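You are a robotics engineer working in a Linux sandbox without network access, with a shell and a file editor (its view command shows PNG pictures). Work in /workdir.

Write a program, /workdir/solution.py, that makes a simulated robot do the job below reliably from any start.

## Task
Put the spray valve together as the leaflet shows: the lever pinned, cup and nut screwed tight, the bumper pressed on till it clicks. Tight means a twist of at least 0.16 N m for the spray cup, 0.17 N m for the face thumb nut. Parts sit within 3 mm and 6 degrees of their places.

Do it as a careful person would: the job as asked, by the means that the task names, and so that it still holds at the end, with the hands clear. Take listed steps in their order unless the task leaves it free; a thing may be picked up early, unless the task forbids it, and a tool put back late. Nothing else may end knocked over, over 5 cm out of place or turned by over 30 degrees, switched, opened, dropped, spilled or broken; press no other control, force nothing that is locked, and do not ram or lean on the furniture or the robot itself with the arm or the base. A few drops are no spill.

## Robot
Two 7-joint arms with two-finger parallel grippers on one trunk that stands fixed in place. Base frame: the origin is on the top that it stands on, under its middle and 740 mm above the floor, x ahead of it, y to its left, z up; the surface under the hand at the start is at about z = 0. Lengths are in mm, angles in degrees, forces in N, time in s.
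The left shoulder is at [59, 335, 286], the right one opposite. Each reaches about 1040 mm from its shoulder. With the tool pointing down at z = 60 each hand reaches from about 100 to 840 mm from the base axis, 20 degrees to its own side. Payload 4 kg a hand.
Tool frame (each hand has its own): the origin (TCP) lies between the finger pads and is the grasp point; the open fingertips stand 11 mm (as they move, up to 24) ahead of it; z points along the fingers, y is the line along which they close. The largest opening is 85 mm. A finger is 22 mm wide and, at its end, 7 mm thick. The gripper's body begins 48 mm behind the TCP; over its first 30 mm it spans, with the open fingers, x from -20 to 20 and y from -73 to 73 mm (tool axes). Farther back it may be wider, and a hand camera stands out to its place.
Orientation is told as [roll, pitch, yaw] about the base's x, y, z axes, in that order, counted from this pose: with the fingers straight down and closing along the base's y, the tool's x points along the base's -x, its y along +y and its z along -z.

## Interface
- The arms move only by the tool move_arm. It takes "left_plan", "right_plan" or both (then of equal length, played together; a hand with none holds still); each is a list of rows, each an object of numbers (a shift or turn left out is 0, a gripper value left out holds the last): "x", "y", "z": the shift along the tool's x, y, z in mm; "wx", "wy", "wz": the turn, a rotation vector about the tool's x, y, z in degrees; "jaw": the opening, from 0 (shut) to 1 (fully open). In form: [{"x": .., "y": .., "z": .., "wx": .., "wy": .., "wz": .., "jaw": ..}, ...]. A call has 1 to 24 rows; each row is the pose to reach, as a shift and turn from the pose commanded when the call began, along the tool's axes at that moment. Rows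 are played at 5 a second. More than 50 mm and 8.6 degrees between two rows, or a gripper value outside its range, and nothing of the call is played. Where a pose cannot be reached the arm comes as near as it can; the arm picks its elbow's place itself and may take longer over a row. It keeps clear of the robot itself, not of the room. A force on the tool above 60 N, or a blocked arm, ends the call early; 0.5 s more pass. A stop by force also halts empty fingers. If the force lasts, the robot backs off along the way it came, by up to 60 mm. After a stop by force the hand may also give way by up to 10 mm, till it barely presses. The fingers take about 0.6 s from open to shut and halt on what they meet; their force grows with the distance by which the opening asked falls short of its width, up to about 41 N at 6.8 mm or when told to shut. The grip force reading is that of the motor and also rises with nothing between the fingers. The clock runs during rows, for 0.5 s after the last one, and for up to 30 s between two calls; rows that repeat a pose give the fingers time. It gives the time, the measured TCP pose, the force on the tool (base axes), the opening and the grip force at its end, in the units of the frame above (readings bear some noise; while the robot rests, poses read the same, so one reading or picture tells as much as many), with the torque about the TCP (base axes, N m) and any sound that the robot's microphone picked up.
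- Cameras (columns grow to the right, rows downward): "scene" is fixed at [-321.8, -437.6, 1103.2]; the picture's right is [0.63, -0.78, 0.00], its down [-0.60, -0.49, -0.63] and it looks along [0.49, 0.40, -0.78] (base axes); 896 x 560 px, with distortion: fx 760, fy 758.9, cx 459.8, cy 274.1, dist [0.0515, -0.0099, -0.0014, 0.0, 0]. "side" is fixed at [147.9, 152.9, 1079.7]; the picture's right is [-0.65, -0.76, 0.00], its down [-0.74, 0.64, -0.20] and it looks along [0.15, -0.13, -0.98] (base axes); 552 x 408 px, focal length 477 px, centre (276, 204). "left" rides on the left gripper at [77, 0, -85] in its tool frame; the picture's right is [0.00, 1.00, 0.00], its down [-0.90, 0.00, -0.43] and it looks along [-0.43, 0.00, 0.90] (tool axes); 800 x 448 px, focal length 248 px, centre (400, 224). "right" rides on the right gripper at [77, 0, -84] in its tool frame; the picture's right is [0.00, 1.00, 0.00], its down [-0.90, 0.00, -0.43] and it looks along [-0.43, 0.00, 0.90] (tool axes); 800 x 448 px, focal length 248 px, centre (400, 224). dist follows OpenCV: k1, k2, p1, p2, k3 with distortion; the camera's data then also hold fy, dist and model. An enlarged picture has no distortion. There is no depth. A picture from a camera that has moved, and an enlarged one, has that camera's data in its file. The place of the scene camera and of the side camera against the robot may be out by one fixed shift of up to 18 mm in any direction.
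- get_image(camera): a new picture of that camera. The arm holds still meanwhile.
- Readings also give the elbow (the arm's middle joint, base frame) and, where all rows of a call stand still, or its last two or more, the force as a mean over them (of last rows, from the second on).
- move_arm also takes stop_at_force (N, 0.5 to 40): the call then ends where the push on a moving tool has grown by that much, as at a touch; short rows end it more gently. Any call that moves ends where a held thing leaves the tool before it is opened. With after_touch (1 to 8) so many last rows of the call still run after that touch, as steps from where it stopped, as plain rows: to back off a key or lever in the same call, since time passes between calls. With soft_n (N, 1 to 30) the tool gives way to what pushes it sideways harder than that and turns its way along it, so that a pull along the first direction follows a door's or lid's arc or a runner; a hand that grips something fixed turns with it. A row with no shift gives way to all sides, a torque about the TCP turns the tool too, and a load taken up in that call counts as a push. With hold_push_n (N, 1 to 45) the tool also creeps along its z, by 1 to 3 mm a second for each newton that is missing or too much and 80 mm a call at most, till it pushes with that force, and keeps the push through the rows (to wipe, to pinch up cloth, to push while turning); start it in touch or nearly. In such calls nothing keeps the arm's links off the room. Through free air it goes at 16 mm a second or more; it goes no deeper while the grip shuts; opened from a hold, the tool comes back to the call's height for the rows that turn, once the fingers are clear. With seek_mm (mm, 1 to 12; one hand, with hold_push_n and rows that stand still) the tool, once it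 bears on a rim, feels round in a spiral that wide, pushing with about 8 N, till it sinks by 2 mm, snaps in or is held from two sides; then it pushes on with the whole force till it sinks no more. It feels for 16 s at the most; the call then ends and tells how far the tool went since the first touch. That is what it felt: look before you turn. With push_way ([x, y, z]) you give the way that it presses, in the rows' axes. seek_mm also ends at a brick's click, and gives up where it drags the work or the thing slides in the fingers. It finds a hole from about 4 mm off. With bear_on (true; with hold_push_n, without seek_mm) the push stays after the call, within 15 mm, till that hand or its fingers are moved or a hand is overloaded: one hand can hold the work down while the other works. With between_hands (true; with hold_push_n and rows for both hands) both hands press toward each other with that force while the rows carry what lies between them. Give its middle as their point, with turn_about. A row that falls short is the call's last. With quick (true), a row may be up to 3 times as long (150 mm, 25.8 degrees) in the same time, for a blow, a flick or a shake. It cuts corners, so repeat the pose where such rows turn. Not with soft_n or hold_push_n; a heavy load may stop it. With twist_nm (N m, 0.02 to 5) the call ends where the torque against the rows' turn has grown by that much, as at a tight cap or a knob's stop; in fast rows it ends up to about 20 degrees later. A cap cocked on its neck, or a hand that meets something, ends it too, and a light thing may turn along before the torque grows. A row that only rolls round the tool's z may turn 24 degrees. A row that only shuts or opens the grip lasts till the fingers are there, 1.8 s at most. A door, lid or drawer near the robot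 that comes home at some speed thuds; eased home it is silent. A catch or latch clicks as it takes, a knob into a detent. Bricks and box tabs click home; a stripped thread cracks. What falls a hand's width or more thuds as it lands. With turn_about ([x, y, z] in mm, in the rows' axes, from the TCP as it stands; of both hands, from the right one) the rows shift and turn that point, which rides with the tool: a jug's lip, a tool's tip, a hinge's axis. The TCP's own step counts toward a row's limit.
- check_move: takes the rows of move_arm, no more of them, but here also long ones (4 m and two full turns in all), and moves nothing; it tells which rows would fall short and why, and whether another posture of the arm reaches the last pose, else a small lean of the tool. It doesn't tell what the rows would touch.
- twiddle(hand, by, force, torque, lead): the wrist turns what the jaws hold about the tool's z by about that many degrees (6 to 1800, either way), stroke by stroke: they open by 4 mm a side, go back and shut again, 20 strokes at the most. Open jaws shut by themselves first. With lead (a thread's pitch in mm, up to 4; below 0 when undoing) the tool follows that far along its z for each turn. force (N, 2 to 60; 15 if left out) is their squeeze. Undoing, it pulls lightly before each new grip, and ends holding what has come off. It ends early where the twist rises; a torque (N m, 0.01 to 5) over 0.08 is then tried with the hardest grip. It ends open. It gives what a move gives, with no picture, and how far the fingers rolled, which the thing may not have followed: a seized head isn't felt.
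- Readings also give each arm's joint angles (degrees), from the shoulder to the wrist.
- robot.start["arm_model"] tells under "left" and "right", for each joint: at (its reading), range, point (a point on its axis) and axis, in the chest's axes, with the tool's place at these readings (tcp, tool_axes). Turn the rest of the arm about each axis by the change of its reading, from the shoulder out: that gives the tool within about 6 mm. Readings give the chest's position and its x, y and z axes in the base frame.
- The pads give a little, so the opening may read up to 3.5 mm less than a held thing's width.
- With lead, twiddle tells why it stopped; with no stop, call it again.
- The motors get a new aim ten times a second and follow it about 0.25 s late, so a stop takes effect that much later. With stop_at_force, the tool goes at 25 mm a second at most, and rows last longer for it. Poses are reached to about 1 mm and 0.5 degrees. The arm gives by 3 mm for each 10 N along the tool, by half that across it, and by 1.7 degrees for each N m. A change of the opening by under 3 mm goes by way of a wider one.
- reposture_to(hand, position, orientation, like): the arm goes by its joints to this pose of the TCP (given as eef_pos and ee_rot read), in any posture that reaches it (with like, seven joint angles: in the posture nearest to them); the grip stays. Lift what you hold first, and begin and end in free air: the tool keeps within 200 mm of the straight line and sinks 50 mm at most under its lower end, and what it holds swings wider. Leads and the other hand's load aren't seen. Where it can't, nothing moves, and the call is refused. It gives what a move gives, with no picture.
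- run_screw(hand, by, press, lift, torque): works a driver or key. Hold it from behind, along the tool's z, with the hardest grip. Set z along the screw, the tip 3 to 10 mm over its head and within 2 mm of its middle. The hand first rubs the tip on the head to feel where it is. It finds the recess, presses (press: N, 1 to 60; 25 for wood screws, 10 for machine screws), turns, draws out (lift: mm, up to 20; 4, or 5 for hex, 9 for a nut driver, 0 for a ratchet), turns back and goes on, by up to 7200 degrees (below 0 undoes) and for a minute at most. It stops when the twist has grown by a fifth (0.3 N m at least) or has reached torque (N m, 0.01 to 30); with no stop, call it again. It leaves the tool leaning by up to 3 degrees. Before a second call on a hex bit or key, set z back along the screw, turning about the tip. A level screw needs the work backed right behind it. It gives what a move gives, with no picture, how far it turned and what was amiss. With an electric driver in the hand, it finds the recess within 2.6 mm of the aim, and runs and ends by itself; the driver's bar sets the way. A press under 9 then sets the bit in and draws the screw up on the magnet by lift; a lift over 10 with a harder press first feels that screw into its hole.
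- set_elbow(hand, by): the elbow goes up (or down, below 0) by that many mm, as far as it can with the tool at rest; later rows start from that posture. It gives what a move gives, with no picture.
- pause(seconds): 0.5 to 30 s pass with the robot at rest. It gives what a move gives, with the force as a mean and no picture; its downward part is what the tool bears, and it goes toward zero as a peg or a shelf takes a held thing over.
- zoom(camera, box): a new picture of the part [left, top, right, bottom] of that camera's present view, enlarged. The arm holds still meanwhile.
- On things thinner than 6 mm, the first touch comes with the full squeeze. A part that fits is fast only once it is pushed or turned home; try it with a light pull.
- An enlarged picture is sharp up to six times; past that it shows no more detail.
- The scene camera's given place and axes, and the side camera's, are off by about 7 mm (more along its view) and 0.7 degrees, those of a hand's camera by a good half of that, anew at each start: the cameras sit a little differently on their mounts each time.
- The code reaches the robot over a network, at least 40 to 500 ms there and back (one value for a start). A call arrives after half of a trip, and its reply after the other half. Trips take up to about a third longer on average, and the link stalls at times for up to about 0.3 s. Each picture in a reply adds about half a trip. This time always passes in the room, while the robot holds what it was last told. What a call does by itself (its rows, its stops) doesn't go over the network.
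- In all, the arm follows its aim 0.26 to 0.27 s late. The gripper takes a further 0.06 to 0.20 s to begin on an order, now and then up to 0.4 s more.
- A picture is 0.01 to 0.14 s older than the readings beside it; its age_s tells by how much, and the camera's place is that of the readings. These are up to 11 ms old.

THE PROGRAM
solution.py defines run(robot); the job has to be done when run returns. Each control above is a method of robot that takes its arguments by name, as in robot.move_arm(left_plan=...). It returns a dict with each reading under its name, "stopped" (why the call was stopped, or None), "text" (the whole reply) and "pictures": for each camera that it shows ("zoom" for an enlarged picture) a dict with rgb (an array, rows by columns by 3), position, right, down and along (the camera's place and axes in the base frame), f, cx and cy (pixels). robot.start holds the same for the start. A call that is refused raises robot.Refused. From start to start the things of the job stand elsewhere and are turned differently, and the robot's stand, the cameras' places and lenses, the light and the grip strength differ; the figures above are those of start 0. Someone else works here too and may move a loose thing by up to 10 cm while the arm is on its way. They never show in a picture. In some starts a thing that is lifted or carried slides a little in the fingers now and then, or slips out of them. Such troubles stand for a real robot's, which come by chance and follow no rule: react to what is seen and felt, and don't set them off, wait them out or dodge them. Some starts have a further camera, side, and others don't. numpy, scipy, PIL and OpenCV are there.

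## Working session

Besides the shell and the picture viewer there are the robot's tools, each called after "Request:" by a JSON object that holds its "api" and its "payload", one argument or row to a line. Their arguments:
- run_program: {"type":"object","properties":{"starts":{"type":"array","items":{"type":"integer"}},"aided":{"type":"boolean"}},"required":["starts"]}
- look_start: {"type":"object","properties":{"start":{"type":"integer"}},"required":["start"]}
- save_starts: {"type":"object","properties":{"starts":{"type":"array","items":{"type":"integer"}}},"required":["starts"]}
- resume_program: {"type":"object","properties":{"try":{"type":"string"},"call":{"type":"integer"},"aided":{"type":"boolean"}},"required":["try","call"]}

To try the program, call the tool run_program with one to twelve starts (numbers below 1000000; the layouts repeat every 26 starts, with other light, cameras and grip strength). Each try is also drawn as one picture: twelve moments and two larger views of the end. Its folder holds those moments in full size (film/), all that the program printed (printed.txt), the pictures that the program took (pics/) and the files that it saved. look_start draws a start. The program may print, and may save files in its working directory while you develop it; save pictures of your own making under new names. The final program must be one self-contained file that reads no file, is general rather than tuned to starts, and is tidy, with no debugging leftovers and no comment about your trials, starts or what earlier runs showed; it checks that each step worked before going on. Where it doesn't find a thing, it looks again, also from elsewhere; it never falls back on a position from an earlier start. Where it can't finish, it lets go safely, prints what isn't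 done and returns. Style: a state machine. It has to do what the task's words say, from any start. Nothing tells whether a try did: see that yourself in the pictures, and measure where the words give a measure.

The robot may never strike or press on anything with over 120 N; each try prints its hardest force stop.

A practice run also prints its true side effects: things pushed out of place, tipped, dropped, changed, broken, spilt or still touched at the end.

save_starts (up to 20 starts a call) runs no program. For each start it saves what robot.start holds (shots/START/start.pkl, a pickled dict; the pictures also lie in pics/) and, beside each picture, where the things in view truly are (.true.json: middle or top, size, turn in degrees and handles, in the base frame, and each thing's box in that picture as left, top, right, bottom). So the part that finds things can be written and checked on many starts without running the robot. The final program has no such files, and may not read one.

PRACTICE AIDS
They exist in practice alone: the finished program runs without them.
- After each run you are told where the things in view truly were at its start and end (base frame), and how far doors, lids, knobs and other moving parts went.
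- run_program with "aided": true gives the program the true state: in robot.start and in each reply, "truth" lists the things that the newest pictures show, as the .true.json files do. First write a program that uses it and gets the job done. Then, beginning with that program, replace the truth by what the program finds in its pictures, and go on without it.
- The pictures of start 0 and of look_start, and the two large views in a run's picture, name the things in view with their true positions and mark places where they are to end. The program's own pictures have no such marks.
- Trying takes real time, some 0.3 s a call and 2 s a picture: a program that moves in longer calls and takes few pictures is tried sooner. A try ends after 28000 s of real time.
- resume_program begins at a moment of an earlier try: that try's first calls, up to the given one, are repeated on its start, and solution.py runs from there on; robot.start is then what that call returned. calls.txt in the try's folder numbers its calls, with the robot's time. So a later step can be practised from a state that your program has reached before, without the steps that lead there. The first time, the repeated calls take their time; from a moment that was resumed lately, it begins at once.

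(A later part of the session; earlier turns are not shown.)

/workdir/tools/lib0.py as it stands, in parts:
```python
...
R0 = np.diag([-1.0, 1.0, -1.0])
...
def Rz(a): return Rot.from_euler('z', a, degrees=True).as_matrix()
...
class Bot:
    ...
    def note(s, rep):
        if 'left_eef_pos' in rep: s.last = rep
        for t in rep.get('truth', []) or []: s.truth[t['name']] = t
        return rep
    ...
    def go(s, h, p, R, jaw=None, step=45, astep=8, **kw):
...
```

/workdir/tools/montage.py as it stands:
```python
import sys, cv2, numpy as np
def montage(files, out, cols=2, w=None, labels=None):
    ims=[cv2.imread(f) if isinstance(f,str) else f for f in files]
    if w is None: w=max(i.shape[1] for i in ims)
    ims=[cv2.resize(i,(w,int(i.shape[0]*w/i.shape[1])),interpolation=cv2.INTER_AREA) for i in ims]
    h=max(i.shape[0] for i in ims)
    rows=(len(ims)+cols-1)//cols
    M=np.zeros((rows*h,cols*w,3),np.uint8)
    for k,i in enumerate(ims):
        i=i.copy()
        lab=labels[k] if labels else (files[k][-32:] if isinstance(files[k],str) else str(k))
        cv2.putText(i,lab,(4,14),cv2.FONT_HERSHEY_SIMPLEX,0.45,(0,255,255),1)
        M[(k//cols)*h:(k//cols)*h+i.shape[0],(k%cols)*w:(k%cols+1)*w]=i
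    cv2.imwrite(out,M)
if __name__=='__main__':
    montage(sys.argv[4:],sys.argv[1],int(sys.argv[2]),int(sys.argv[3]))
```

```bash
cd /workdir; P=runs/005_start0/pics; ls $P/*zoom.png | wc -l; F=($(ls $P/*zoom.png)); python3 tools/montage.py tmp/m.png 2 800 ${F[@]:0:9};  python3 tools/montage.py tmp/m2.png 2 800 ${F[@]:9:12}; grep ^go runs/005_start0/printed.txt | cut -c1-220 | head -70
```

```text
21
go right [358. -79. 260.] err [-0.7 -1.9 -0.1] [-0.1  0.   0. ] F [0.0, -0.7, 0.5] w 85.4 0.0 t 1.6 q [1.5, 21.2, -52.1, 98.5, 17.8, 69.2, 121.8]
go right [435. -79. 130.] err [0.7 1.6 0.6] [-0.   0.2  0.1] F [-0.2, 0.5, -0.7] w 85.4 0.0 t 2.9 q [6.5, 38.5, -42.7, 99.0, 30.9, 55.1, 118.8]
go right [326.6 -90.4  99.9] err [ 0.08  0.02 -0.23] [ 0.12 -0.06 -0.07] F [-0.3, -0.9, -0.7] w 85.4 0.0 t 4.7 q [39.2, 20.9, -13.6, 136.9, 69.4, 15.8, 82.3]
go right [358. -79. 260.] err [-1.9  1.1 -0.8] [ 0.1 -0.1  0.4] F [0.5, -0.4, -0.6] w 85.4 0.0 t 6.8 q [9.3, 18.2, -40.6, 98.8, 12.6, 67.5, 127.1]
go right [ 380. -190.  260.] err [-0.6 -1.6  3.2] [ 0.2  0.1 -0.5] F [-0.4, 0.0, 0.0] w 85.4 0.0 t 8.0 q [-9.1, 11.5, -38.1, 104.9, 7.5, 66.1, 148.0]
go right [ 457. -190.  125.] err [ 3.3 -1.4 -2.6] [-0.4  0.1 -0.1] F [-0.1, -0.3, 1.1] w 85.4 0.0 t 9.3 q [-2.1, 32.8, -30.9, 105.4, 22.4, 48.2, 139.9]
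go right [ 348.6 -201.4   94.9] err [-2.32  1.22  1.07] [ 0.03 -0.09  0.1 ] F [0.3, 0.2, 0.0] w 85.4 0.0 t 12.8 q [-26.4, 51.3, -85.9, 145.1, 91.1, 59.4, 77.2]
go right [ 380. -190.  260.] err [-1.8 -0.4 -1.6] [ 0.4 -0.3  0.1] F [-0.3, 1.1, 0.1] w 85.4 0.1 t 14.6 q [-31.5, 47.4, -101.6, 105.4, 46.5, 87.4, 102.5]
go right [ 274. -230.  260.] err [1.9 1.  2.2] [-0.2 -0.3  0.1] F [-0.4, 0.2, 0.0] w 85.4 0.1 t 15.8 q [-45.0, 42.9, -117.4, 120.0, 37.7, 84.7, 95.6]
go right [ 351. -230.  137.] err [ 0.  -1.5 -4.7] [-0.2  0.4  0.1] F [-0.7, -0.2, -0.4] w 85.4 0.0 t 17.2 q [-34.1, 54.5, -91.3, 124.4, 58.6, 72.1, 94.5]
go right [ 242.6 -241.4  106.9] err [47.28  4.82 13.97] [-1.6   8.59 -8.47] F [-0.1, -0.1, -0.1] w 85.4 0.1 t 19.3 q [-39.0, 33.6, -87.5, 144.8, 65.2, 43.6, 92.8]
go right [ 274. -230.  260.] err [-1.8 -0.4  0.5] [ 0.2 -0.3  0.2] F [-0.4, 0.0, -0.5] w 85.4 0.2 t 20.8 q [-54.3, 34.1, -114.4, 120.8, 31.8, 76.7, 107.8]
go right [490. -33. 260.] err [-1.1 -1.8 -3.1] [-0.1  0.4 -0.3] F [0.2, 0.3, -0.5] w 85.4 0.0 t 22.9 q [2.9, 48.2, -70.4, 71.8, 44.3, 88.6, 113.3]
go right [510. -33. 122.] err [1.6 0.9 1.1] [-0.   0.1  0.2] F [-0.5, 0.9, -0.1] w 85.4 0.0 t 24.3 q [2.9, 58.6, -65.2, 80.1, 53.3, 74.7, 109.4]
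go right [458.6 -44.4  91.9] err [-1.12 -0.08 -0.93] [-0.11 -0.79  0.06] F [-0.1, -0.4, 0.4] w 85.4 0.1 t 25.8 q [0.9, 49.0, -61.6, 114.6, 81.7, 50.3, 91.0]
go right [490. -33. 260.] err [ 2.4 -1.2 -1. ] [ 0.3  0.7 -0. ] F [0.7, 0.3, -0.1] w 85.4 0.0 t 27.2 q [2.5, 49.4, -72.5, 70.6, 45.7, 90.0, 113.4]
go right [261.  35. 260.] err [-0.4  2.5  1.6] [-0.2 -0.3 -0.3] F [0.4, 0.4, 0.4] w 85.4 0.2 t 29.0 q [17.1, 36.0, -74.1, 92.6, 35.5, 78.8, 84.0]
go right [338.  35. 116.] err [ 1.2 -0.1 -1.9] [-0.2 -0.1  0.3] F [0.4, -0.2, -0.1] w 85.4 0.0 t 30.5 q [16.6, 50.6, -62.9, 98.3, 50.0, 64.1, 84.8]
go right [261.  35. 260.] err [-1.3 -1.1  1.9] [ 0.   0.  -0.4] F [0.8, -0.1, -0.2] w 85.4 0.1 t 31.9 q [16.1, 35.8, -74.7, 93.2, 35.2, 78.5, 84.2]
go right [ 400 -300  300] err [ 0.3 -1.2 -0.3] [0.3 0.1 0.2] F [0.2, 0.1, -0.4] w 85.4 0.1 t 34.3 q [-52.4, 42.8, -103.0, 100.3, 41.1, 90.9, 126.1]
go left [291. 403. 260.] err [ 0.  -1.2  3.8] [-0.2 -0.3  0.1] F [-0.9, -0.7, 0.1] w 85.3 0.1 t 37.2 q [-105.5, 23.7, -110.4, 119.3, 23.4, 70.7, 165.3]
go left [368. 403. 129.] err [-1.8  1.5 -4.5] [ 0.2  0.5 -0.2] F [0.8, 0.5, 0.5] w 85.3 0.1 t 38.6 q [-60.1, 34.5, -65.7, 123.8, 42.8, 49.8, 147.8]
go left [259.6 414.4  98.9] err [37.88 -2.32  9.67] [1.01 6.38 6.34] F [0.5, 0.0, -0.6] w 85.3 0.0 t 40.4 q [-89.0, 40.0, -85.4, 145.0, 67.1, 37.2, 145.3]
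go left [291. 403. 260.] err [ 4.3 -1.8 -1.3] [ 0.2 -0.1  0.2] F [0.4, 0.3, 0.4] w 85.3 0.0 t 41.9 q [-94.6, 32.5, -110.6, 119.5, 31.5, 75.5, 151.6]
go left [299. 510. 260.] err [-4.   2.1  1.2] [-0.1  0.3  0.2] F [0.4, 0.8, 0.4] w 85.3 0.1 t 43.2 q [-99.0, 45.0, -107.5, 112.0, 42.3, 86.3, 161.3]
go left [376. 510. 128.] err [-1.3 -2.  -3.5] [-0.2  0.2 -0.3] F [-0.4, -1.1, 0.0] w 85.3 0.1 t 44.6 q [-77.8, 54.6, -83.4, 115.9, 59.1, 70.4, 149.8]
go left [267.6 521.4  97.9] err [2.28 0.98 1.37] [ 0.5  -0.82 -0.03] F [0.6, 1.0, -0.2] w 85.3 0.1 t 46.0 q [-114.5, 70.2, -98.6, 138.4, 72.8, 60.9, 175.6]
go left [299. 510. 260.] err [ 3.4 -2.   0.2] [ 0.1  0.4 -0. ] F [0.5, -0.9, 0.8] w 85.3 0.1 t 47.5 q [-98.4, 42.1, -104.6, 111.6, 40.7, 83.6, 163.3]
go left [414. 519. 260.] err [-2.   2.3  0.2] [-0.3  0.3  0. ] F [0.4, 0.1, 0.0] w 85.3 0.0 t 49.4 q [-76.8, 46.9, -92.0, 95.6, 46.6, 87.9, 161.4]
go left [491. 519. 125.] err [-0.8  0.9 -1.8] [-0.2  0.3  0. ] F [-0.1, -0.1, 0.4] w 85.3 0.0 t 50.8 q [-62.7, 59.8, -77.0, 95.2, 59.9, 76.4, 154.8]
go left [382.6 530.4  94.9] err [ 3.28 -0.72  0.87] [ 0.25 -0.41  0.23] F [-0.5, 0.2, -0.6] w 85.3 0.0 t 53.0 q [-94.5, 66.0, -88.2, 125.6, 74.9, 55.4, 170.1]
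go left [414. 519. 260.] err [-4.4  2.2 -2.9] [ 0.1 -0.  -0.2] F [-0.1, -0.4, 0.2] w 85.3 0.0 t 55.2 q [-77.5, 45.4, -90.6, 96.7, 45.6, 85.8, 162.5]
go left [510. 381. 260.] err [-0.1 -1.6  1.9] [0.  0.1 0. ] F [-0.2, -0.1, 0.3] w 85.3 0.0 t 56.7 q [-47.6, 44.7, -80.2, 86.0, 43.9, 86.1, 147.5]
go left [530. 381. 125.] err [1.  0.  2.1] [-0.1  0.   0. ] F [0.0, -0.5, -1.1] w 85.3 0.1 t 58.9 q [-43.7, 55.3, -70.9, 94.6, 54.8, 71.6, 141.0]
go left [478.6 392.4  94.9] err [ 1.28 -0.72  0.07] [ 0.14 -0.16 -0.03] F [-0.3, 0.1, -0.9] w 85.3 0.2 t 60.3 q [-63.6, 55.1, -76.4, 123.7, 78.7, 45.1, 142.5]
go left [510. 381. 260.] err [ 0.5 -1.1  1.5] [-0.3 -0.2 -0. ] F [0.3, -0.1, 1.1] w 85.3 0.1 t 61.9 q [-48.0, 44.6, -80.1, 86.2, 43.7, 85.4, 147.8]
go left [502. 287. 260.] err [ 0.4  1.1 -0.7] [0.2 0.3 0.2] F [-0.4, -0.6, -0.9] w 85.3 0.0 t 63.0 q [-36.3, 42.3, -77.5, 87.7, 41.3, 83.7, 136.9]
go left [522. 287. 117.] err [-1.   0.3 -1.2] [ 0.   0.  -0.3] F [-0.1, 0.5, 0.2] w 85.3 0.0 t 64.4 q [-32.1, 53.5, -67.6, 97.7, 53.6, 67.5, 129.6]
go left [470.6 298.4  86.9] err [ 0.58  0.18 -0.13] [-0.33 -0.09 -0.  ] F [-0.8, 0.4, 0.6] w 85.3 0.2 t 65.9 q [-45.7, 47.2, -67.2, 128.1, 84.0, 37.2, 120.8]
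go left [502. 287. 260.] err [-0.2 -0.8 -1.6] [0.2 0.  0. ] F [0.8, 0.1, 0.1] w 85.3 0.1 t 67.7 q [-36.6, 43.3, -79.4, 88.2, 42.8, 84.2, 135.6]
go left [541. 225. 260.] err [0.9 0.6 1.2] [ 0.4  0.2 -0. ] F [-0.5, -0.9, -0.4] w 85.3 0.1 t 68.7 q [-23.0, 46.3, -74.0, 77.5, 44.2, 87.8, 133.0]
go left [561. 225. 115.] err [ 0.1 -2.8  1.4] [-0.3  0.   0. ] F [0.3, -0.4, 0.0] w 85.3 0.0 t 70.0 q [-21.3, 57.2, -66.3, 87.2, 53.9, 71.6, 127.0]
go left [509.6 236.4  84.9] err [-0.02 -0.52 -2.73] [-0.22 -0.34  0.17] F [1.1, 0.4, 0.3] w 85.3 0.0 t 72.2 q [-32.3, 49.6, -64.2, 121.0, 83.7, 40.7, 115.0]
go left [541. 225. 260.] err [0.8 1.1 0.1] [-0.1  0.  -0.1] F [0.1, 0.4, 0.6] w 85.3 0.1 t 73.9 q [-23.3, 45.5, -72.6, 78.1, 42.9, 86.3, 134.0]
go left [421. 144. 260.] err [0.4 0.9 1. ] [ 0.19 -0.06  0.2 ] F [0.4, -0.7, -0.2] w 85.3 0.1 t 75.3 q [-20.2, 38.9, -81.2, 94.8, 39.1, 80.9, 130.8]
go left [421. 144. 150.] err [-0.3 -1.4 -0.2] [0.22 0.04 0.2 ] F [1.1, -0.7, -0.1] w 59.2 0.2 t 77.1 q [-15.7, 46.0, -72.0, 106.0, 48.4, 66.3, 123.0]
go left [421. 144. 150.] err [0.1 0.2 0.1] [-0.17  0.47 -0.3 ] F [-0.3, 0.1, 0.5] w 59.2 0.1 t 77.8 q [-16.4, 46.3, -72.4, 105.9, 48.3, 66.4, 124.0]
```

View /workdir/tmp/m.png

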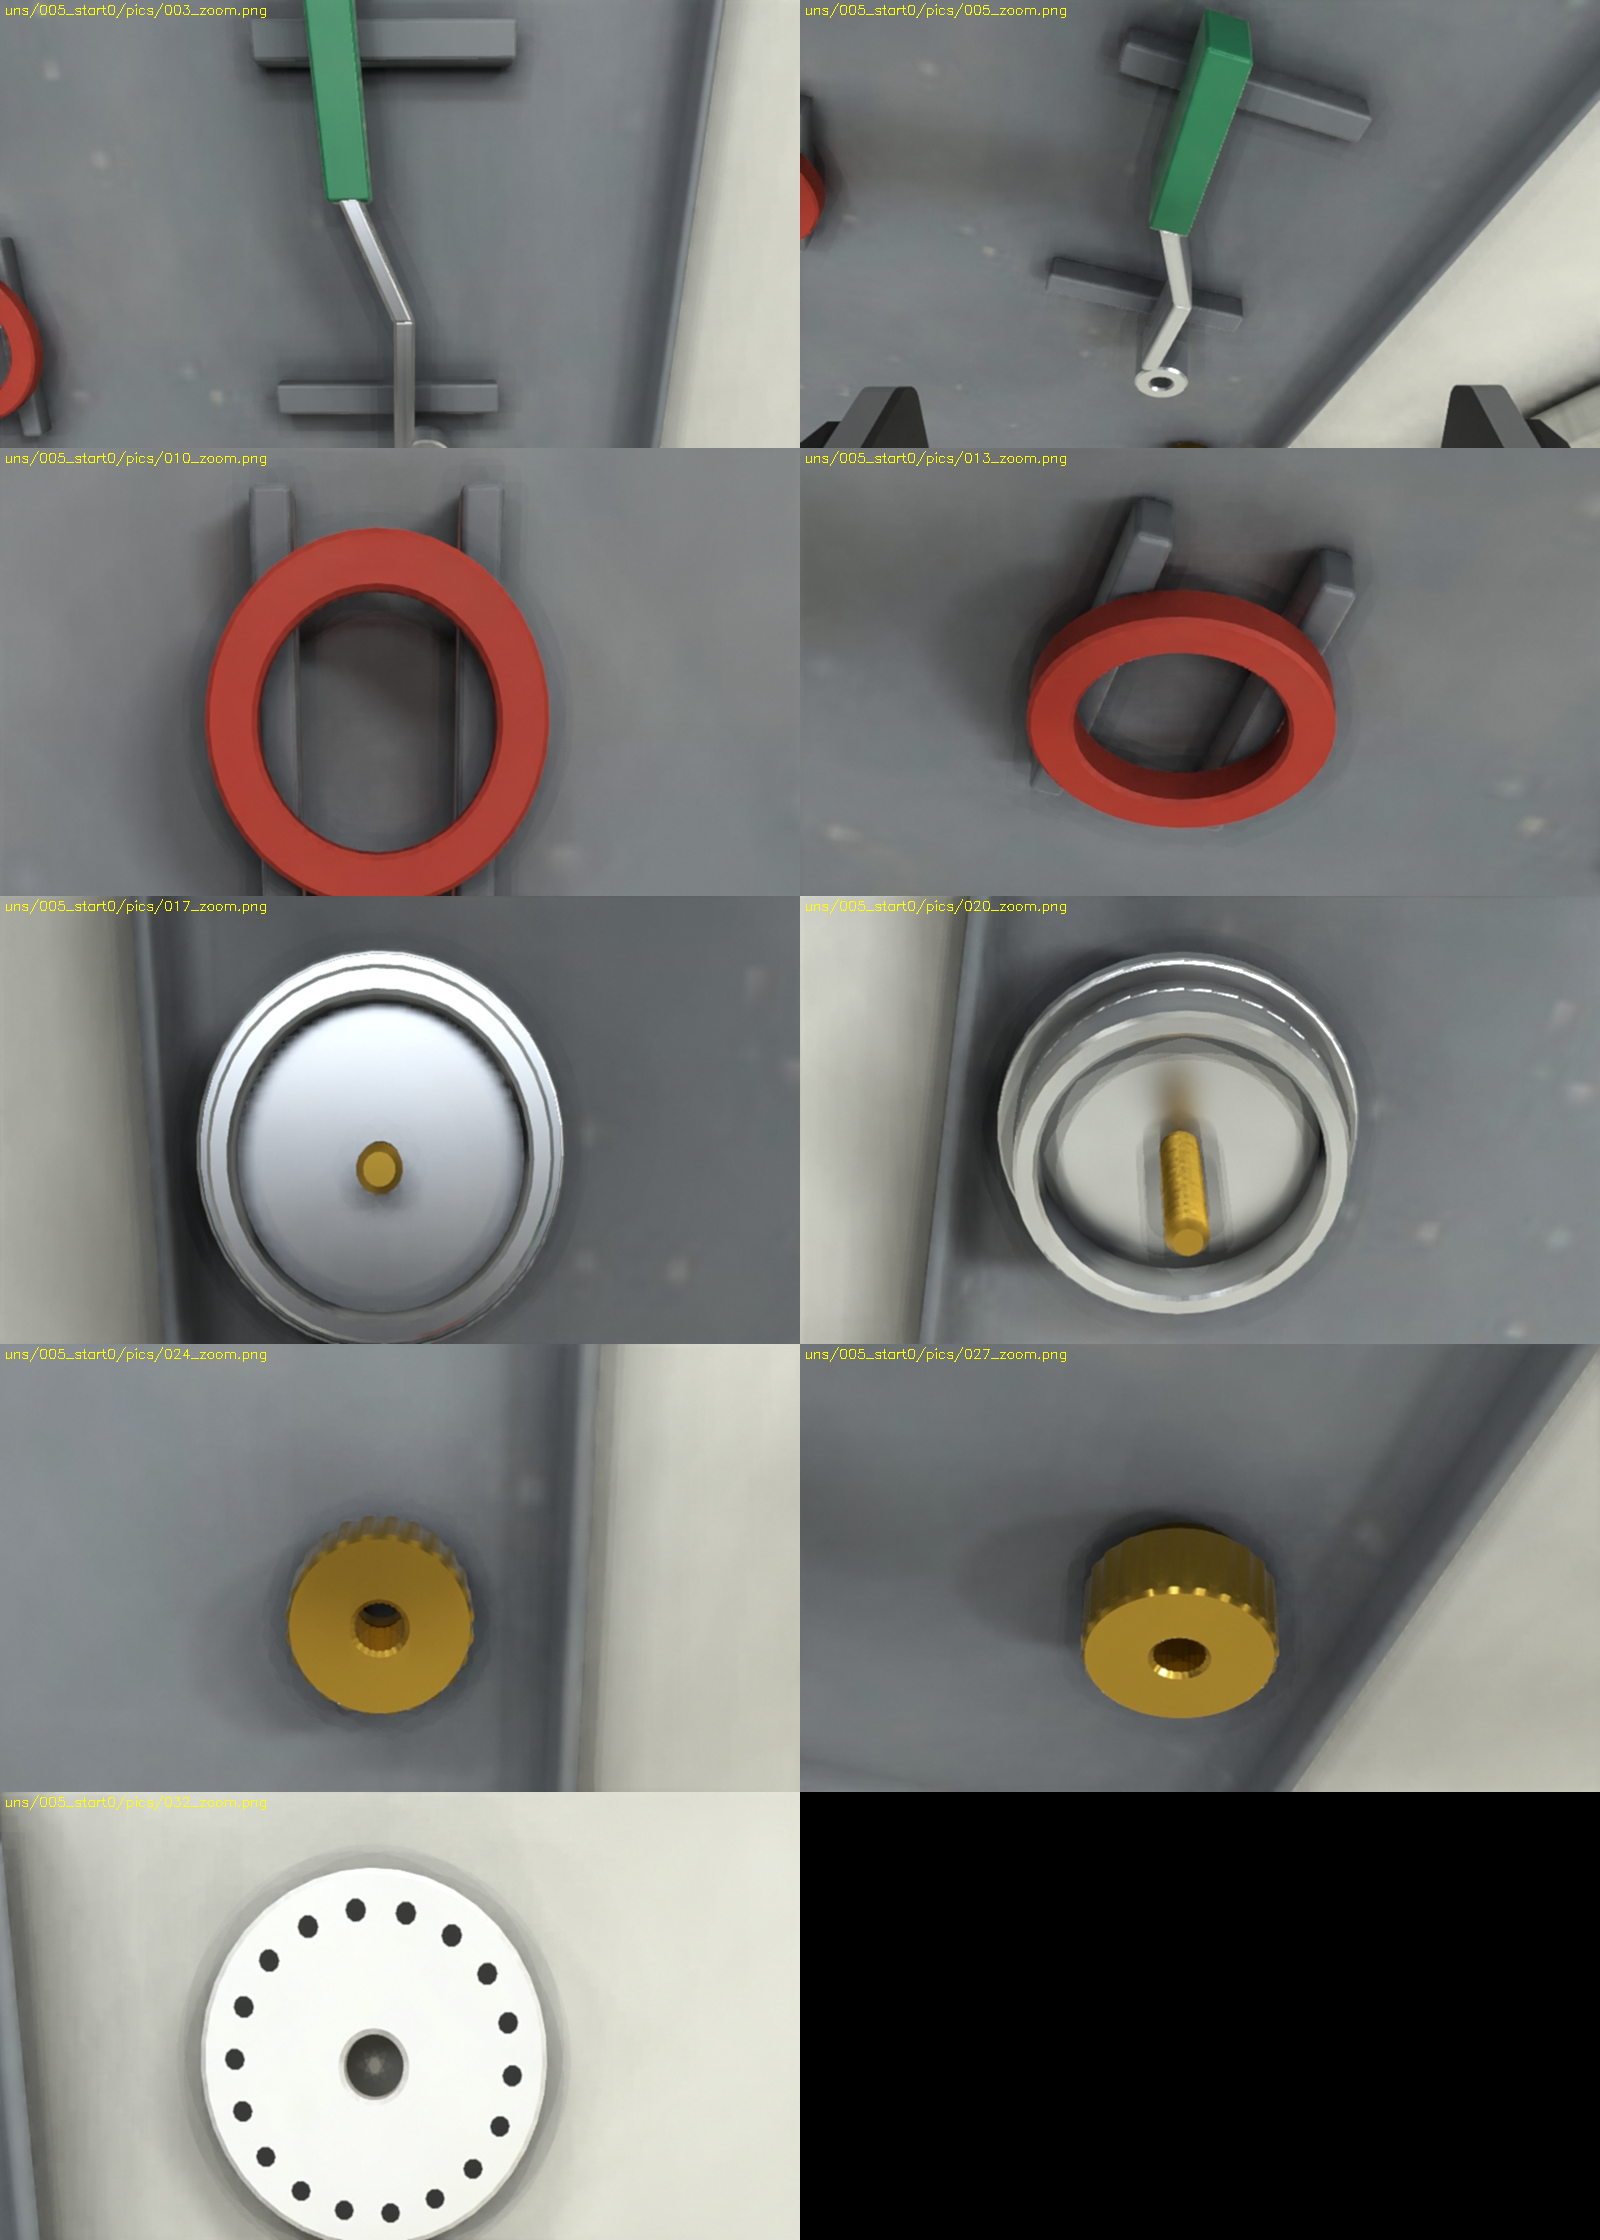

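View /workdir/tmp/m2.png

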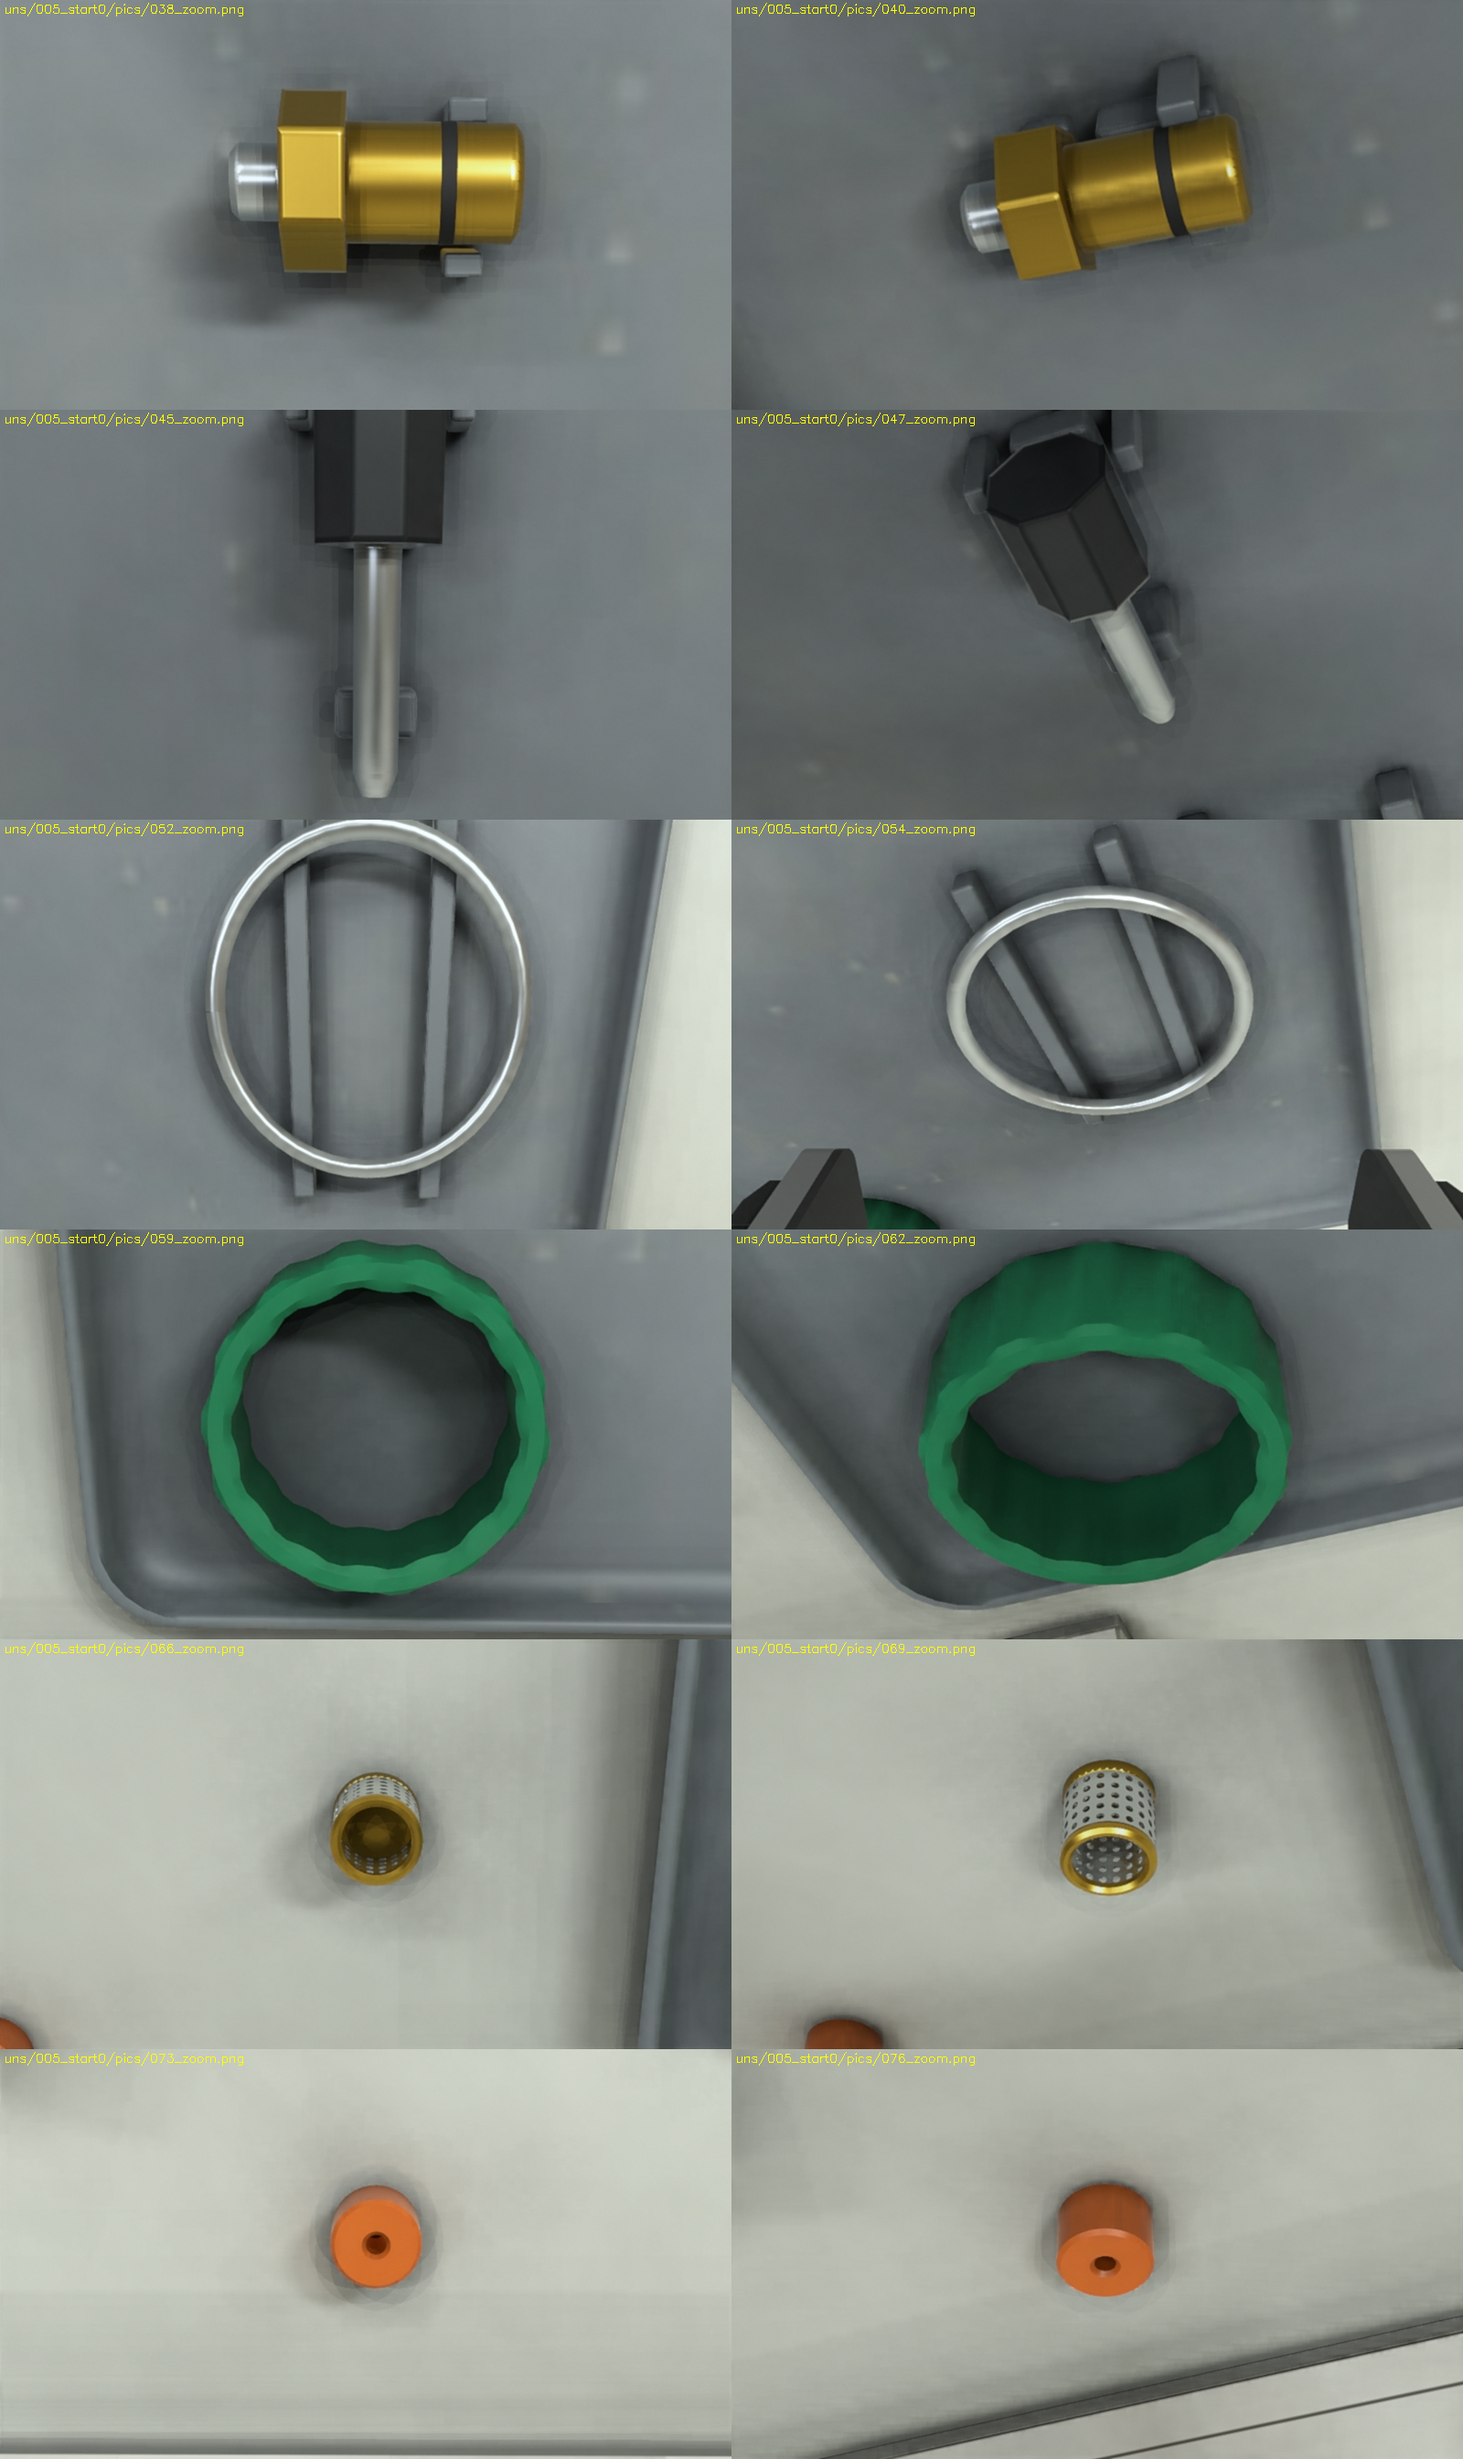

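```bash
cd /workdir; cat > tmp/e.py <<'EOF'
def run(robot):
    b = Bot(robot)
    b.go('right', np.array([425.,-330,350]), R0)
    C = np.array([421.,144,0]); yaw=163
    R = Rz(yaw-180)@R0
    def show(tag):
        print(tag, b.last['time_s'], b.last['left_eef_pos'], b.last['left_ee_rot'], b.last['left_contact_force'], b.last['left_gripper_width'])
    b.go('left', np.array([400.,300,200]), R0)
    for i in range(4):
        b.note(robot.pause(seconds=0.5)); show('pause')
    for d in (0,0,0.3,0.3,0.3,0.3,-0.3,-0.3,-0.3,1,1,-1,-1,3,-3,10,-10):
        b.note(robot.move_arm(left_plan=[{'y':d}])); show(f'y{d}')
    b.note(robot.pause(seconds=1)); show('pause')
    for d in (0.3,0.3,0.3,-0.3,-0.3,-0.3,1,1,-1,-1,3,-3,10,-10):
        b.note(robot.move_arm(left_plan=[{'z':d},{'z':d},{'z':d}])); show(f'z{d}')
    b.note(robot.pause(seconds=1)); show('pause')
    b.go('left', C+[0,0,260], R)
    b.go('left', C+[0,0,150], R, jaw=0.7, step=20)
    b.go('left', C+[0,0,150], R)
    r = b.note(robot.move_arm(left_plan=[{'jaw':0}]))
    b.go('left', C+[0,0,170], R, step=4)
    b.go('left', C+[-60,0,170], Rz(60)@R, step=10, astep=5)
    r = b.note(robot.move_arm(left_plan=[{'z':2.0*i} for i in range(1,14)], stop_at_force=26)); print(r['text'])
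    r = b.note(robot.move_arm(left_plan=[{'jaw':1}]))
    b.go('left', C+[-60,0,300], Rz(60)@R)
    robot.get_image(camera='scene')
EOF
cat tools/lib0.py tmp/e.py > solution.py
```

```text
(no output)
```

Request:
{"api": "run_program", "payload": {
  "starts": [0],
  "aided": true
}}

```text
start 0: the program ran to its end; ended at 58 s after 49 calls; force stops 0; side effects: none; picture: runs/006_start0/film.png
truly, at the start (base frame, mm): spray valve body middle [421.0, 144.0, 90.0], turned 163.0 degrees; hold-open ring middle [414.0, 519.0, 15.0], turned -91.0 degrees; valve cartridge middle [291.0, 403.0, 19.0], turned -1.0 degrees; squeeze lever middle [358.0, -79.0, 20.0], turned -90.0 degrees; pivot pin middle [299.0, 510.0, 18.0], turned -91.0 degrees; mesh strainer middle [502.0, 287.0, 7.0], turned 71.0 degrees; flow restrictor middle [541.0, 225.0, 5.0], turned 80.0 degrees; face gasket middle [380.0, -190.0, 15.0], turned -90.0 degrees; spray face middle [261.0, 35.0, 6.0], turned -53.0 degrees; spray cup middle [274.0, -230.0, 27.0], turned -7.0 degrees; face thumb nut middle [490.0, -33.0, 12.0], turned -107.0 degrees; rubber bumper middle [510.0, 381.0, 15.0], turned -46.0 degrees; spray valve leaflet middle [672.0, 149.0, 133.0], turned -90.0 degrees; grey parts tray middle [390.0, -135.0, 7.0], turned -90.0 degrees; grey parts tray middle [383.0, 459.0, 9.0], turned -91.0 degrees
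truly, at the end (base frame, mm): spray valve body middle [358.0, 144.0, 90.0], turned -138.0 degrees; hold-open ring middle [414.0, 519.0, 15.0], turned -91.0 degrees; valve cartridge middle [291.0, 403.0, 19.0], turned -1.0 degrees; squeeze lever middle [358.0, -79.0, 20.0], turned -90.0 degrees; pivot pin middle [299.0, 510.0, 18.0], turned -91.0 degrees; mesh strainer middle [502.0, 287.0, 7.0], turned 71.0 degrees; flow restrictor middle [541.0, 225.0, 5.0], turned 80.0 degrees; face gasket middle [380.0, -190.0, 15.0], turned -90.0 degrees; spray face middle [261.0, 35.0, 6.0], turned -53.0 degrees; spray cup middle [274.0, -230.0, 27.0], turned -7.0 degrees; face thumb nut middle [490.0, -33.0, 12.0], turned -107.0 degrees; rubber bumper middle [510.0, 381.0, 15.0], turned -46.0 degrees; spray valve leaflet middle [672.0, 149.0, 133.0], turned -90.0 degrees; grey parts tray middle [390.0, -135.0, 7.0], turned -90.0 degrees; grey parts tray middle [383.0, 459.0, 9.0], turned -91.0 degrees
 26.4 [399.8, 299.9, 199.7] [0.0, 0.0, 0.1] [0.4, -0.7, -0.7] 85.3
z-0.3 27.5 [400.5, 300.3, 200.5] [0.0, 0.0, 0.1] [-0.2, -1.7, 0.6] 85.3
z-0.3 28.7 [400.5, 300.3, 200.5] [0.0, 0.0, 0.1] [0.1, 0.3, 0.3] 85.3
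z1 29.9 [400.4, 300.2, 199.5] [0.0, 0.0, 0.0] [-0.3, -0.2, -1.5] 85.3
z1 31.0 [400.2, 300.2, 198.4] [0.0, 0.0, 0.0] [0.1, 0.7, 0.1] 85.3
z-1 32.2 [400.4, 300.3, 199.4] [0.0, 0.0, 0.1] [-0.1, -0.4, 0.4] 85.3
z-1 33.4 [400.2, 300.4, 200.4] [0.0, 0.0, 0.1] [0.0, 0.0, -0.6] 85.3
z3 34.5 [400.3, 300.2, 197.4] [0.0, 0.0, 0.0] [0.6, 0.0, -0.3] 85.3
z-3 35.7 [400.3, 300.2, 199.3] [0.0, 0.0, 0.1] [0.0, -0.3, -0.2] 85.3
z10 36.8 [400.1, 299.9, 189.6] [0.0, 0.0, 0.1] [-0.4, -0.4, 0.3] 85.3
z-10 38.0 [399.6, 300.5, 198.5] [0.0, 0.0, 0.1] [1.0, 0.3, 0.5] 85.3
pause 39.5 [399.6, 300.5, 198.5] [0.0, 0.0, 0.0] [-0.4, -0.3, 0.4] 85.3
go left [421. 144. 260.] err [-0.2 -0.2  1.8] [ 0.04 -0.22 -0.1 ] F [0.5, -1.1, 0.0] w 85.3 0.0 t 41.1 q [-6.3, 22.0, -46.6, 95.4, 17.1, 69.8, 152.9]
go left [421. 144. 150.] err [-0.3  0.3 -0.5] [ 0.06  0.19 -0.  ] F [-0.3, -0.3, 0.9] w 59.3 0.1 t 43.0 q [-1.9, 30.8, -41.7, 106.6, 25.4, 52.4, 145.4]
go left [421. 144. 150.] err [ 1.2  0.3 -0.1] [ 0.15  0.16 -0.  ] F [-0.2, 0.6, 1.0] w 59.3 0.1 t 43.8 q [-1.9, 30.9, -41.6, 106.3, 25.4, 52.6, 145.5]
go left [421. 144. 170.] err [-0.2 -0.5 -1. ] [-0.04  0.22  0.3 ] F [1.9, -1.7, -25.1] w 29.9 40.9 t 47.0 q [-3.0, 29.1, -43.1, 105.0, 23.6, 55.4, 146.5]
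go left [361. 144. 170.] err [-1.   0.3  0.9] [-0.14  0.01 -0.4 ] F [-0.5, 0.3, -24.9] w 29.9 40.4 t 50.8 q [7.3, 19.3, -30.8, 114.6, 12.8, 49.3, 92.3]
time_s: 53.9
left_eef_pos: [360.1, 144.8, 150.7]
left_ee_rot: [0.0, 0.0, 42.5]
left_contact_force: [-3.2, 4.6, -8.8]
left_torque: [-0.11, 0.15, -0.23]
left_gripper_width: 29.9
left_grasp_force: 40.8
left_joint angles: [9.6, 21.1, -28.1, 116.5, 13.8, 45.6, 91.6]
left_elbow: [206.8, 309.4, 675.9]
right_eef_pos: [424.2, -331.9, 350.5]
right_ee_rot: [0.0, 0.0, 0.0]
right_contact_force: [1.1, 0.3, 0.0]
right_torque: [-0.01, -0.02, 0.0]
right_gripper_width: 85.4
right_grasp_force: 0.0
right_joint angles: [-40.4, 11.9, -49.2, 89.5, 9.0, 82.8, 170.8]
right_elbow: [115.2, -390.2, 698.8]
left joints allow a turn about the tool's z of: [150.0, -360.0]
chest position: [-0.1, -0.1, 285.7]
chest axes: [[1.0, 0.0, -0.0001], [0.0, 1.0, -0.0001], [0.0001, 0.0001, 1.0]]
go left [361. 144. 300.] err [ 0.5 -2.2 -5.2] [ 0.   0.  -0.1] F [-0.3, 0.0, -0.3] w 85.3 0.1 t 57.7 q [5.0, 9.9, -31.5, 99.6, 5.4, 72.0, 99.3]
```

```bash
cd /workdir; cat $(ls -d runs/* | tail -1)/printed.txt | cut -c1-200 | head -60
```

```text
go right [ 425. -330.  350.] err [-0.9 -2.1  0.7] [0.1 0.  0. ] F [0.0, -0.7, 0.4] w 85.4 0.0 t 1.6 q [-40.6, 11.8, -49.2, 89.5, 8.9, 82.7, 170.9]
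go left [400. 300. 200.] err [-0.7  0.4  1. ] [ 0.  -0.1  0.1] F [0.1, -0.5, -0.5] w 85.3 0.0 t 3.0 q [-27.8, 16.2, -40.1, 113.5, 12.7, 54.5, 161.3]
pause 4.0 [399.4, 300.1, 200.9] [0.0, 0.0, 0.1] [-0.3, 0.1, -0.4] 85.3
pause 5.0 [399.4, 300.1, 201.0] [0.0, 0.0, 0.1] [-0.9, -0.7, 0.4] 85.3
pause 6.1 [399.4, 300.1, 201.0] [0.0, 0.0, 0.1] [0.8, -0.2, 1.0] 85.3
pause 7.1 [399.4, 300.1, 201.0] [0.0, 0.0, 0.1] [-0.6, -0.5, 0.1] 85.3
y0 7.9 [399.4, 300.1, 201.0] [0.0, 0.0, 0.1] [0.0, 0.3, -0.2] 85.3
y0 8.7 [399.4, 300.1, 201.0] [0.0, 0.0, 0.1] [0.1, -0.1, 0.3] 85.3
y0.3 9.4 [399.4, 300.1, 201.0] [0.0, 0.0, 0.1] [-0.2, -0.4, 0.1] 85.3
y0.3 10.2 [399.4, 300.1, 201.0] [0.0, 0.0, 0.1] [0.4, -0.4, -0.4] 85.3
y0.3 11.0 [400.1, 300.8, 200.9] [0.0, 0.0, 0.1] [0.7, -0.3, 1.0] 85.3
y0.3 11.7 [399.6, 301.6, 199.6] [0.0, 0.0, 0.1] [0.0, 0.4, 0.5] 85.3
y-0.3 12.5 [399.6, 301.5, 201.0] [0.0, 0.0, 0.1] [-0.2, -0.4, -0.3] 85.3
y-0.3 13.3 [400.1, 300.7, 200.8] [0.0, 0.0, 0.0] [0.0, 0.4, 0.2] 85.3
y-0.3 14.0 [400.1, 300.7, 200.8] [0.0, 0.0, 0.1] [-0.5, -0.2, 0.4] 85.3
y1 14.8 [400.1, 300.7, 200.9] [0.0, 0.0, 0.1] [0.5, -0.4, -0.3] 85.3
y1 15.6 [400.2, 302.1, 200.6] [0.0, 0.0, 0.1] [-0.8, -0.3, 0.0] 85.3
y-1 16.3 [400.9, 301.2, 200.7] [0.0, 0.0, 0.0] [0.3, -0.5, -0.6] 85.3
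y-1 17.1 [400.2, 300.6, 200.8] [0.0, 0.0, 0.0] [0.1, 0.8, 0.1] 85.3
y3 17.9 [400.0, 303.3, 200.4] [0.0, 0.0, 0.1] [0.0, -0.1, 0.1] 85.3
y-3 18.6 [399.7, 299.5, 200.7] [0.0, 0.0, 0.0] [0.4, -0.1, -0.4] 85.3
y10 19.4 [399.9, 309.7, 200.5] [0.0, 0.0, 0.1] [0.0, 0.2, -0.5] 85.3
y-10 20.1 [399.8, 299.6, 200.6] [0.1, 0.0, 0.0] [0.1, 0.5, -0.5] 85.3
pause 21.7 [399.9, 299.7, 200.7] [0.0, 0.0, 0.1] [-0.7, 0.3, -1.0] 85.3
z0.3 22.9 [399.9, 299.7, 200.7] [0.0, 0.0, 0.1] [0.4, -0.2, -0.1] 85.3
z0.3 24.0 [399.8, 299.9, 199.7] [0.0, 0.0, 0.0] [0.0, -0.3, 0.6] 85.3
z0.3 25.2 [399.8, 299.9, 199.7] [0.0, 0.0, 0.1] [0.5, 1.0, 0.0] 85.3
z-0.3 26.4 [399.8, 299.9, 199.7] [0.0, 0.0, 0.1] [0.4, -0.7, -0.7] 85.3
z-0.3 27.5 [400.5, 300.3, 200.5] [0.0, 0.0, 0.1] [-0.2, -1.7, 0.6] 85.3
z-0.3 28.7 [400.5, 300.3, 200.5] [0.0, 0.0, 0.1] [0.1, 0.3, 0.3] 85.3
z1 29.9 [400.4, 300.2, 199.5] [0.0, 0.0, 0.0] [-0.3, -0.2, -1.5] 85.3
z1 31.0 [400.2, 300.2, 198.4] [0.0, 0.0, 0.0] [0.1, 0.7, 0.1] 85.3
z-1 32.2 [400.4, 300.3, 199.4] [0.0, 0.0, 0.1] [-0.1, -0.4, 0.4] 85.3
z-1 33.4 [400.2, 300.4, 200.4] [0.0, 0.0, 0.1] [0.0, 0.0, -0.6] 85.3
z3 34.5 [400.3, 300.2, 197.4] [0.0, 0.0, 0.0] [0.6, 0.0, -0.3] 85.3
z-3 35.7 [400.3, 300.2, 199.3] [0.0, 0.0, 0.1] [0.0, -0.3, -0.2] 85.3
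z10 36.8 [400.1, 299.9, 189.6] [0.0, 0.0, 0.1] [-0.4, -0.4, 0.3] 85.3
z-10 38.0 [399.6, 300.5, 198.5] [0.0, 0.0, 0.1] [1.0, 0.3, 0.5] 85.3
pause 39.5 [399.6, 300.5, 198.5] [0.0, 0.0, 0.0] [-0.4, -0.3, 0.4] 85.3
go left [421. 144. 260.] err [-0.2 -0.2  1.8] [ 0.04 -0.22 -0.1 ] F [0.5, -1.1, 0.0] w 85.3 0.0 t 41.1 q [-6.3, 22.0, -46.6, 95.4, 17.1, 69.8, 152.9]
go left [421. 144. 150.] err [-0.3  0.3 -0.5] [ 0.06  0.19 -0.  ] F [-0.3, -0.3, 0.9] w 59.3 0.1 t 43.0 q [-1.9, 30.8, -41.7, 106.6, 25.4, 52.4, 145.4]
go left [421. 144. 150.] err [ 1.2  0.3 -0.1] [ 0.15  0.16 -0.  ] F [-0.2, 0.6, 1.0] w 59.3 0.1 t 43.8 q [-1.9, 30.9, -41.6, 106.3, 25.4, 52.6, 145.5]
go left [421. 144. 170.] err [-0.2 -0.5 -1. ] [-0.04  0.22  0.3 ] F [1.9, -1.7, -25.1] w 29.9 40.9 t 47.0 q [-3.0, 29.1, -43.1, 105.0, 23.6, 55.4, 146.5]
go left [361. 144. 170.] err [-1.   0.3  0.9] [-0.14  0.01 -0.4 ] F [-0.5, 0.3, -24.9] w 29.9 40.4 t 50.8 q [7.3, 19.3, -30.8, 114.6, 12.8, 49.3, 92.3]
time_s: 53.9
left_eef_pos: [360.1, 144.8, 150.7]
left_ee_rot: [0.0, 0.0, 42.5]
left_contact_force: [-3.2, 4.6, -8.8]
left_torque: [-0.11, 0.15, -0.23]
left_gripper_width: 29.9
left_grasp_force: 40.8
left_joint angles: [9.6, 21.1, -28.1, 116.5, 13.8, 45.6, 91.6]
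left_elbow: [206.8, 309.4, 675.9]
right_eef_pos: [424.2, -331.9, 350.5]
right_ee_rot: [0.0, 0.0, 0.0]
right_contact_force: [1.1, 0.3, 0.0]
right_torque: [-0.01, -0.02, 0.0]
right_gripper_width: 85.4
right_grasp_force: 0.0
right_joint angles: [-40.4, 11.9, -49.2, 89.5, 9.0, 82.8, 170.8]
```

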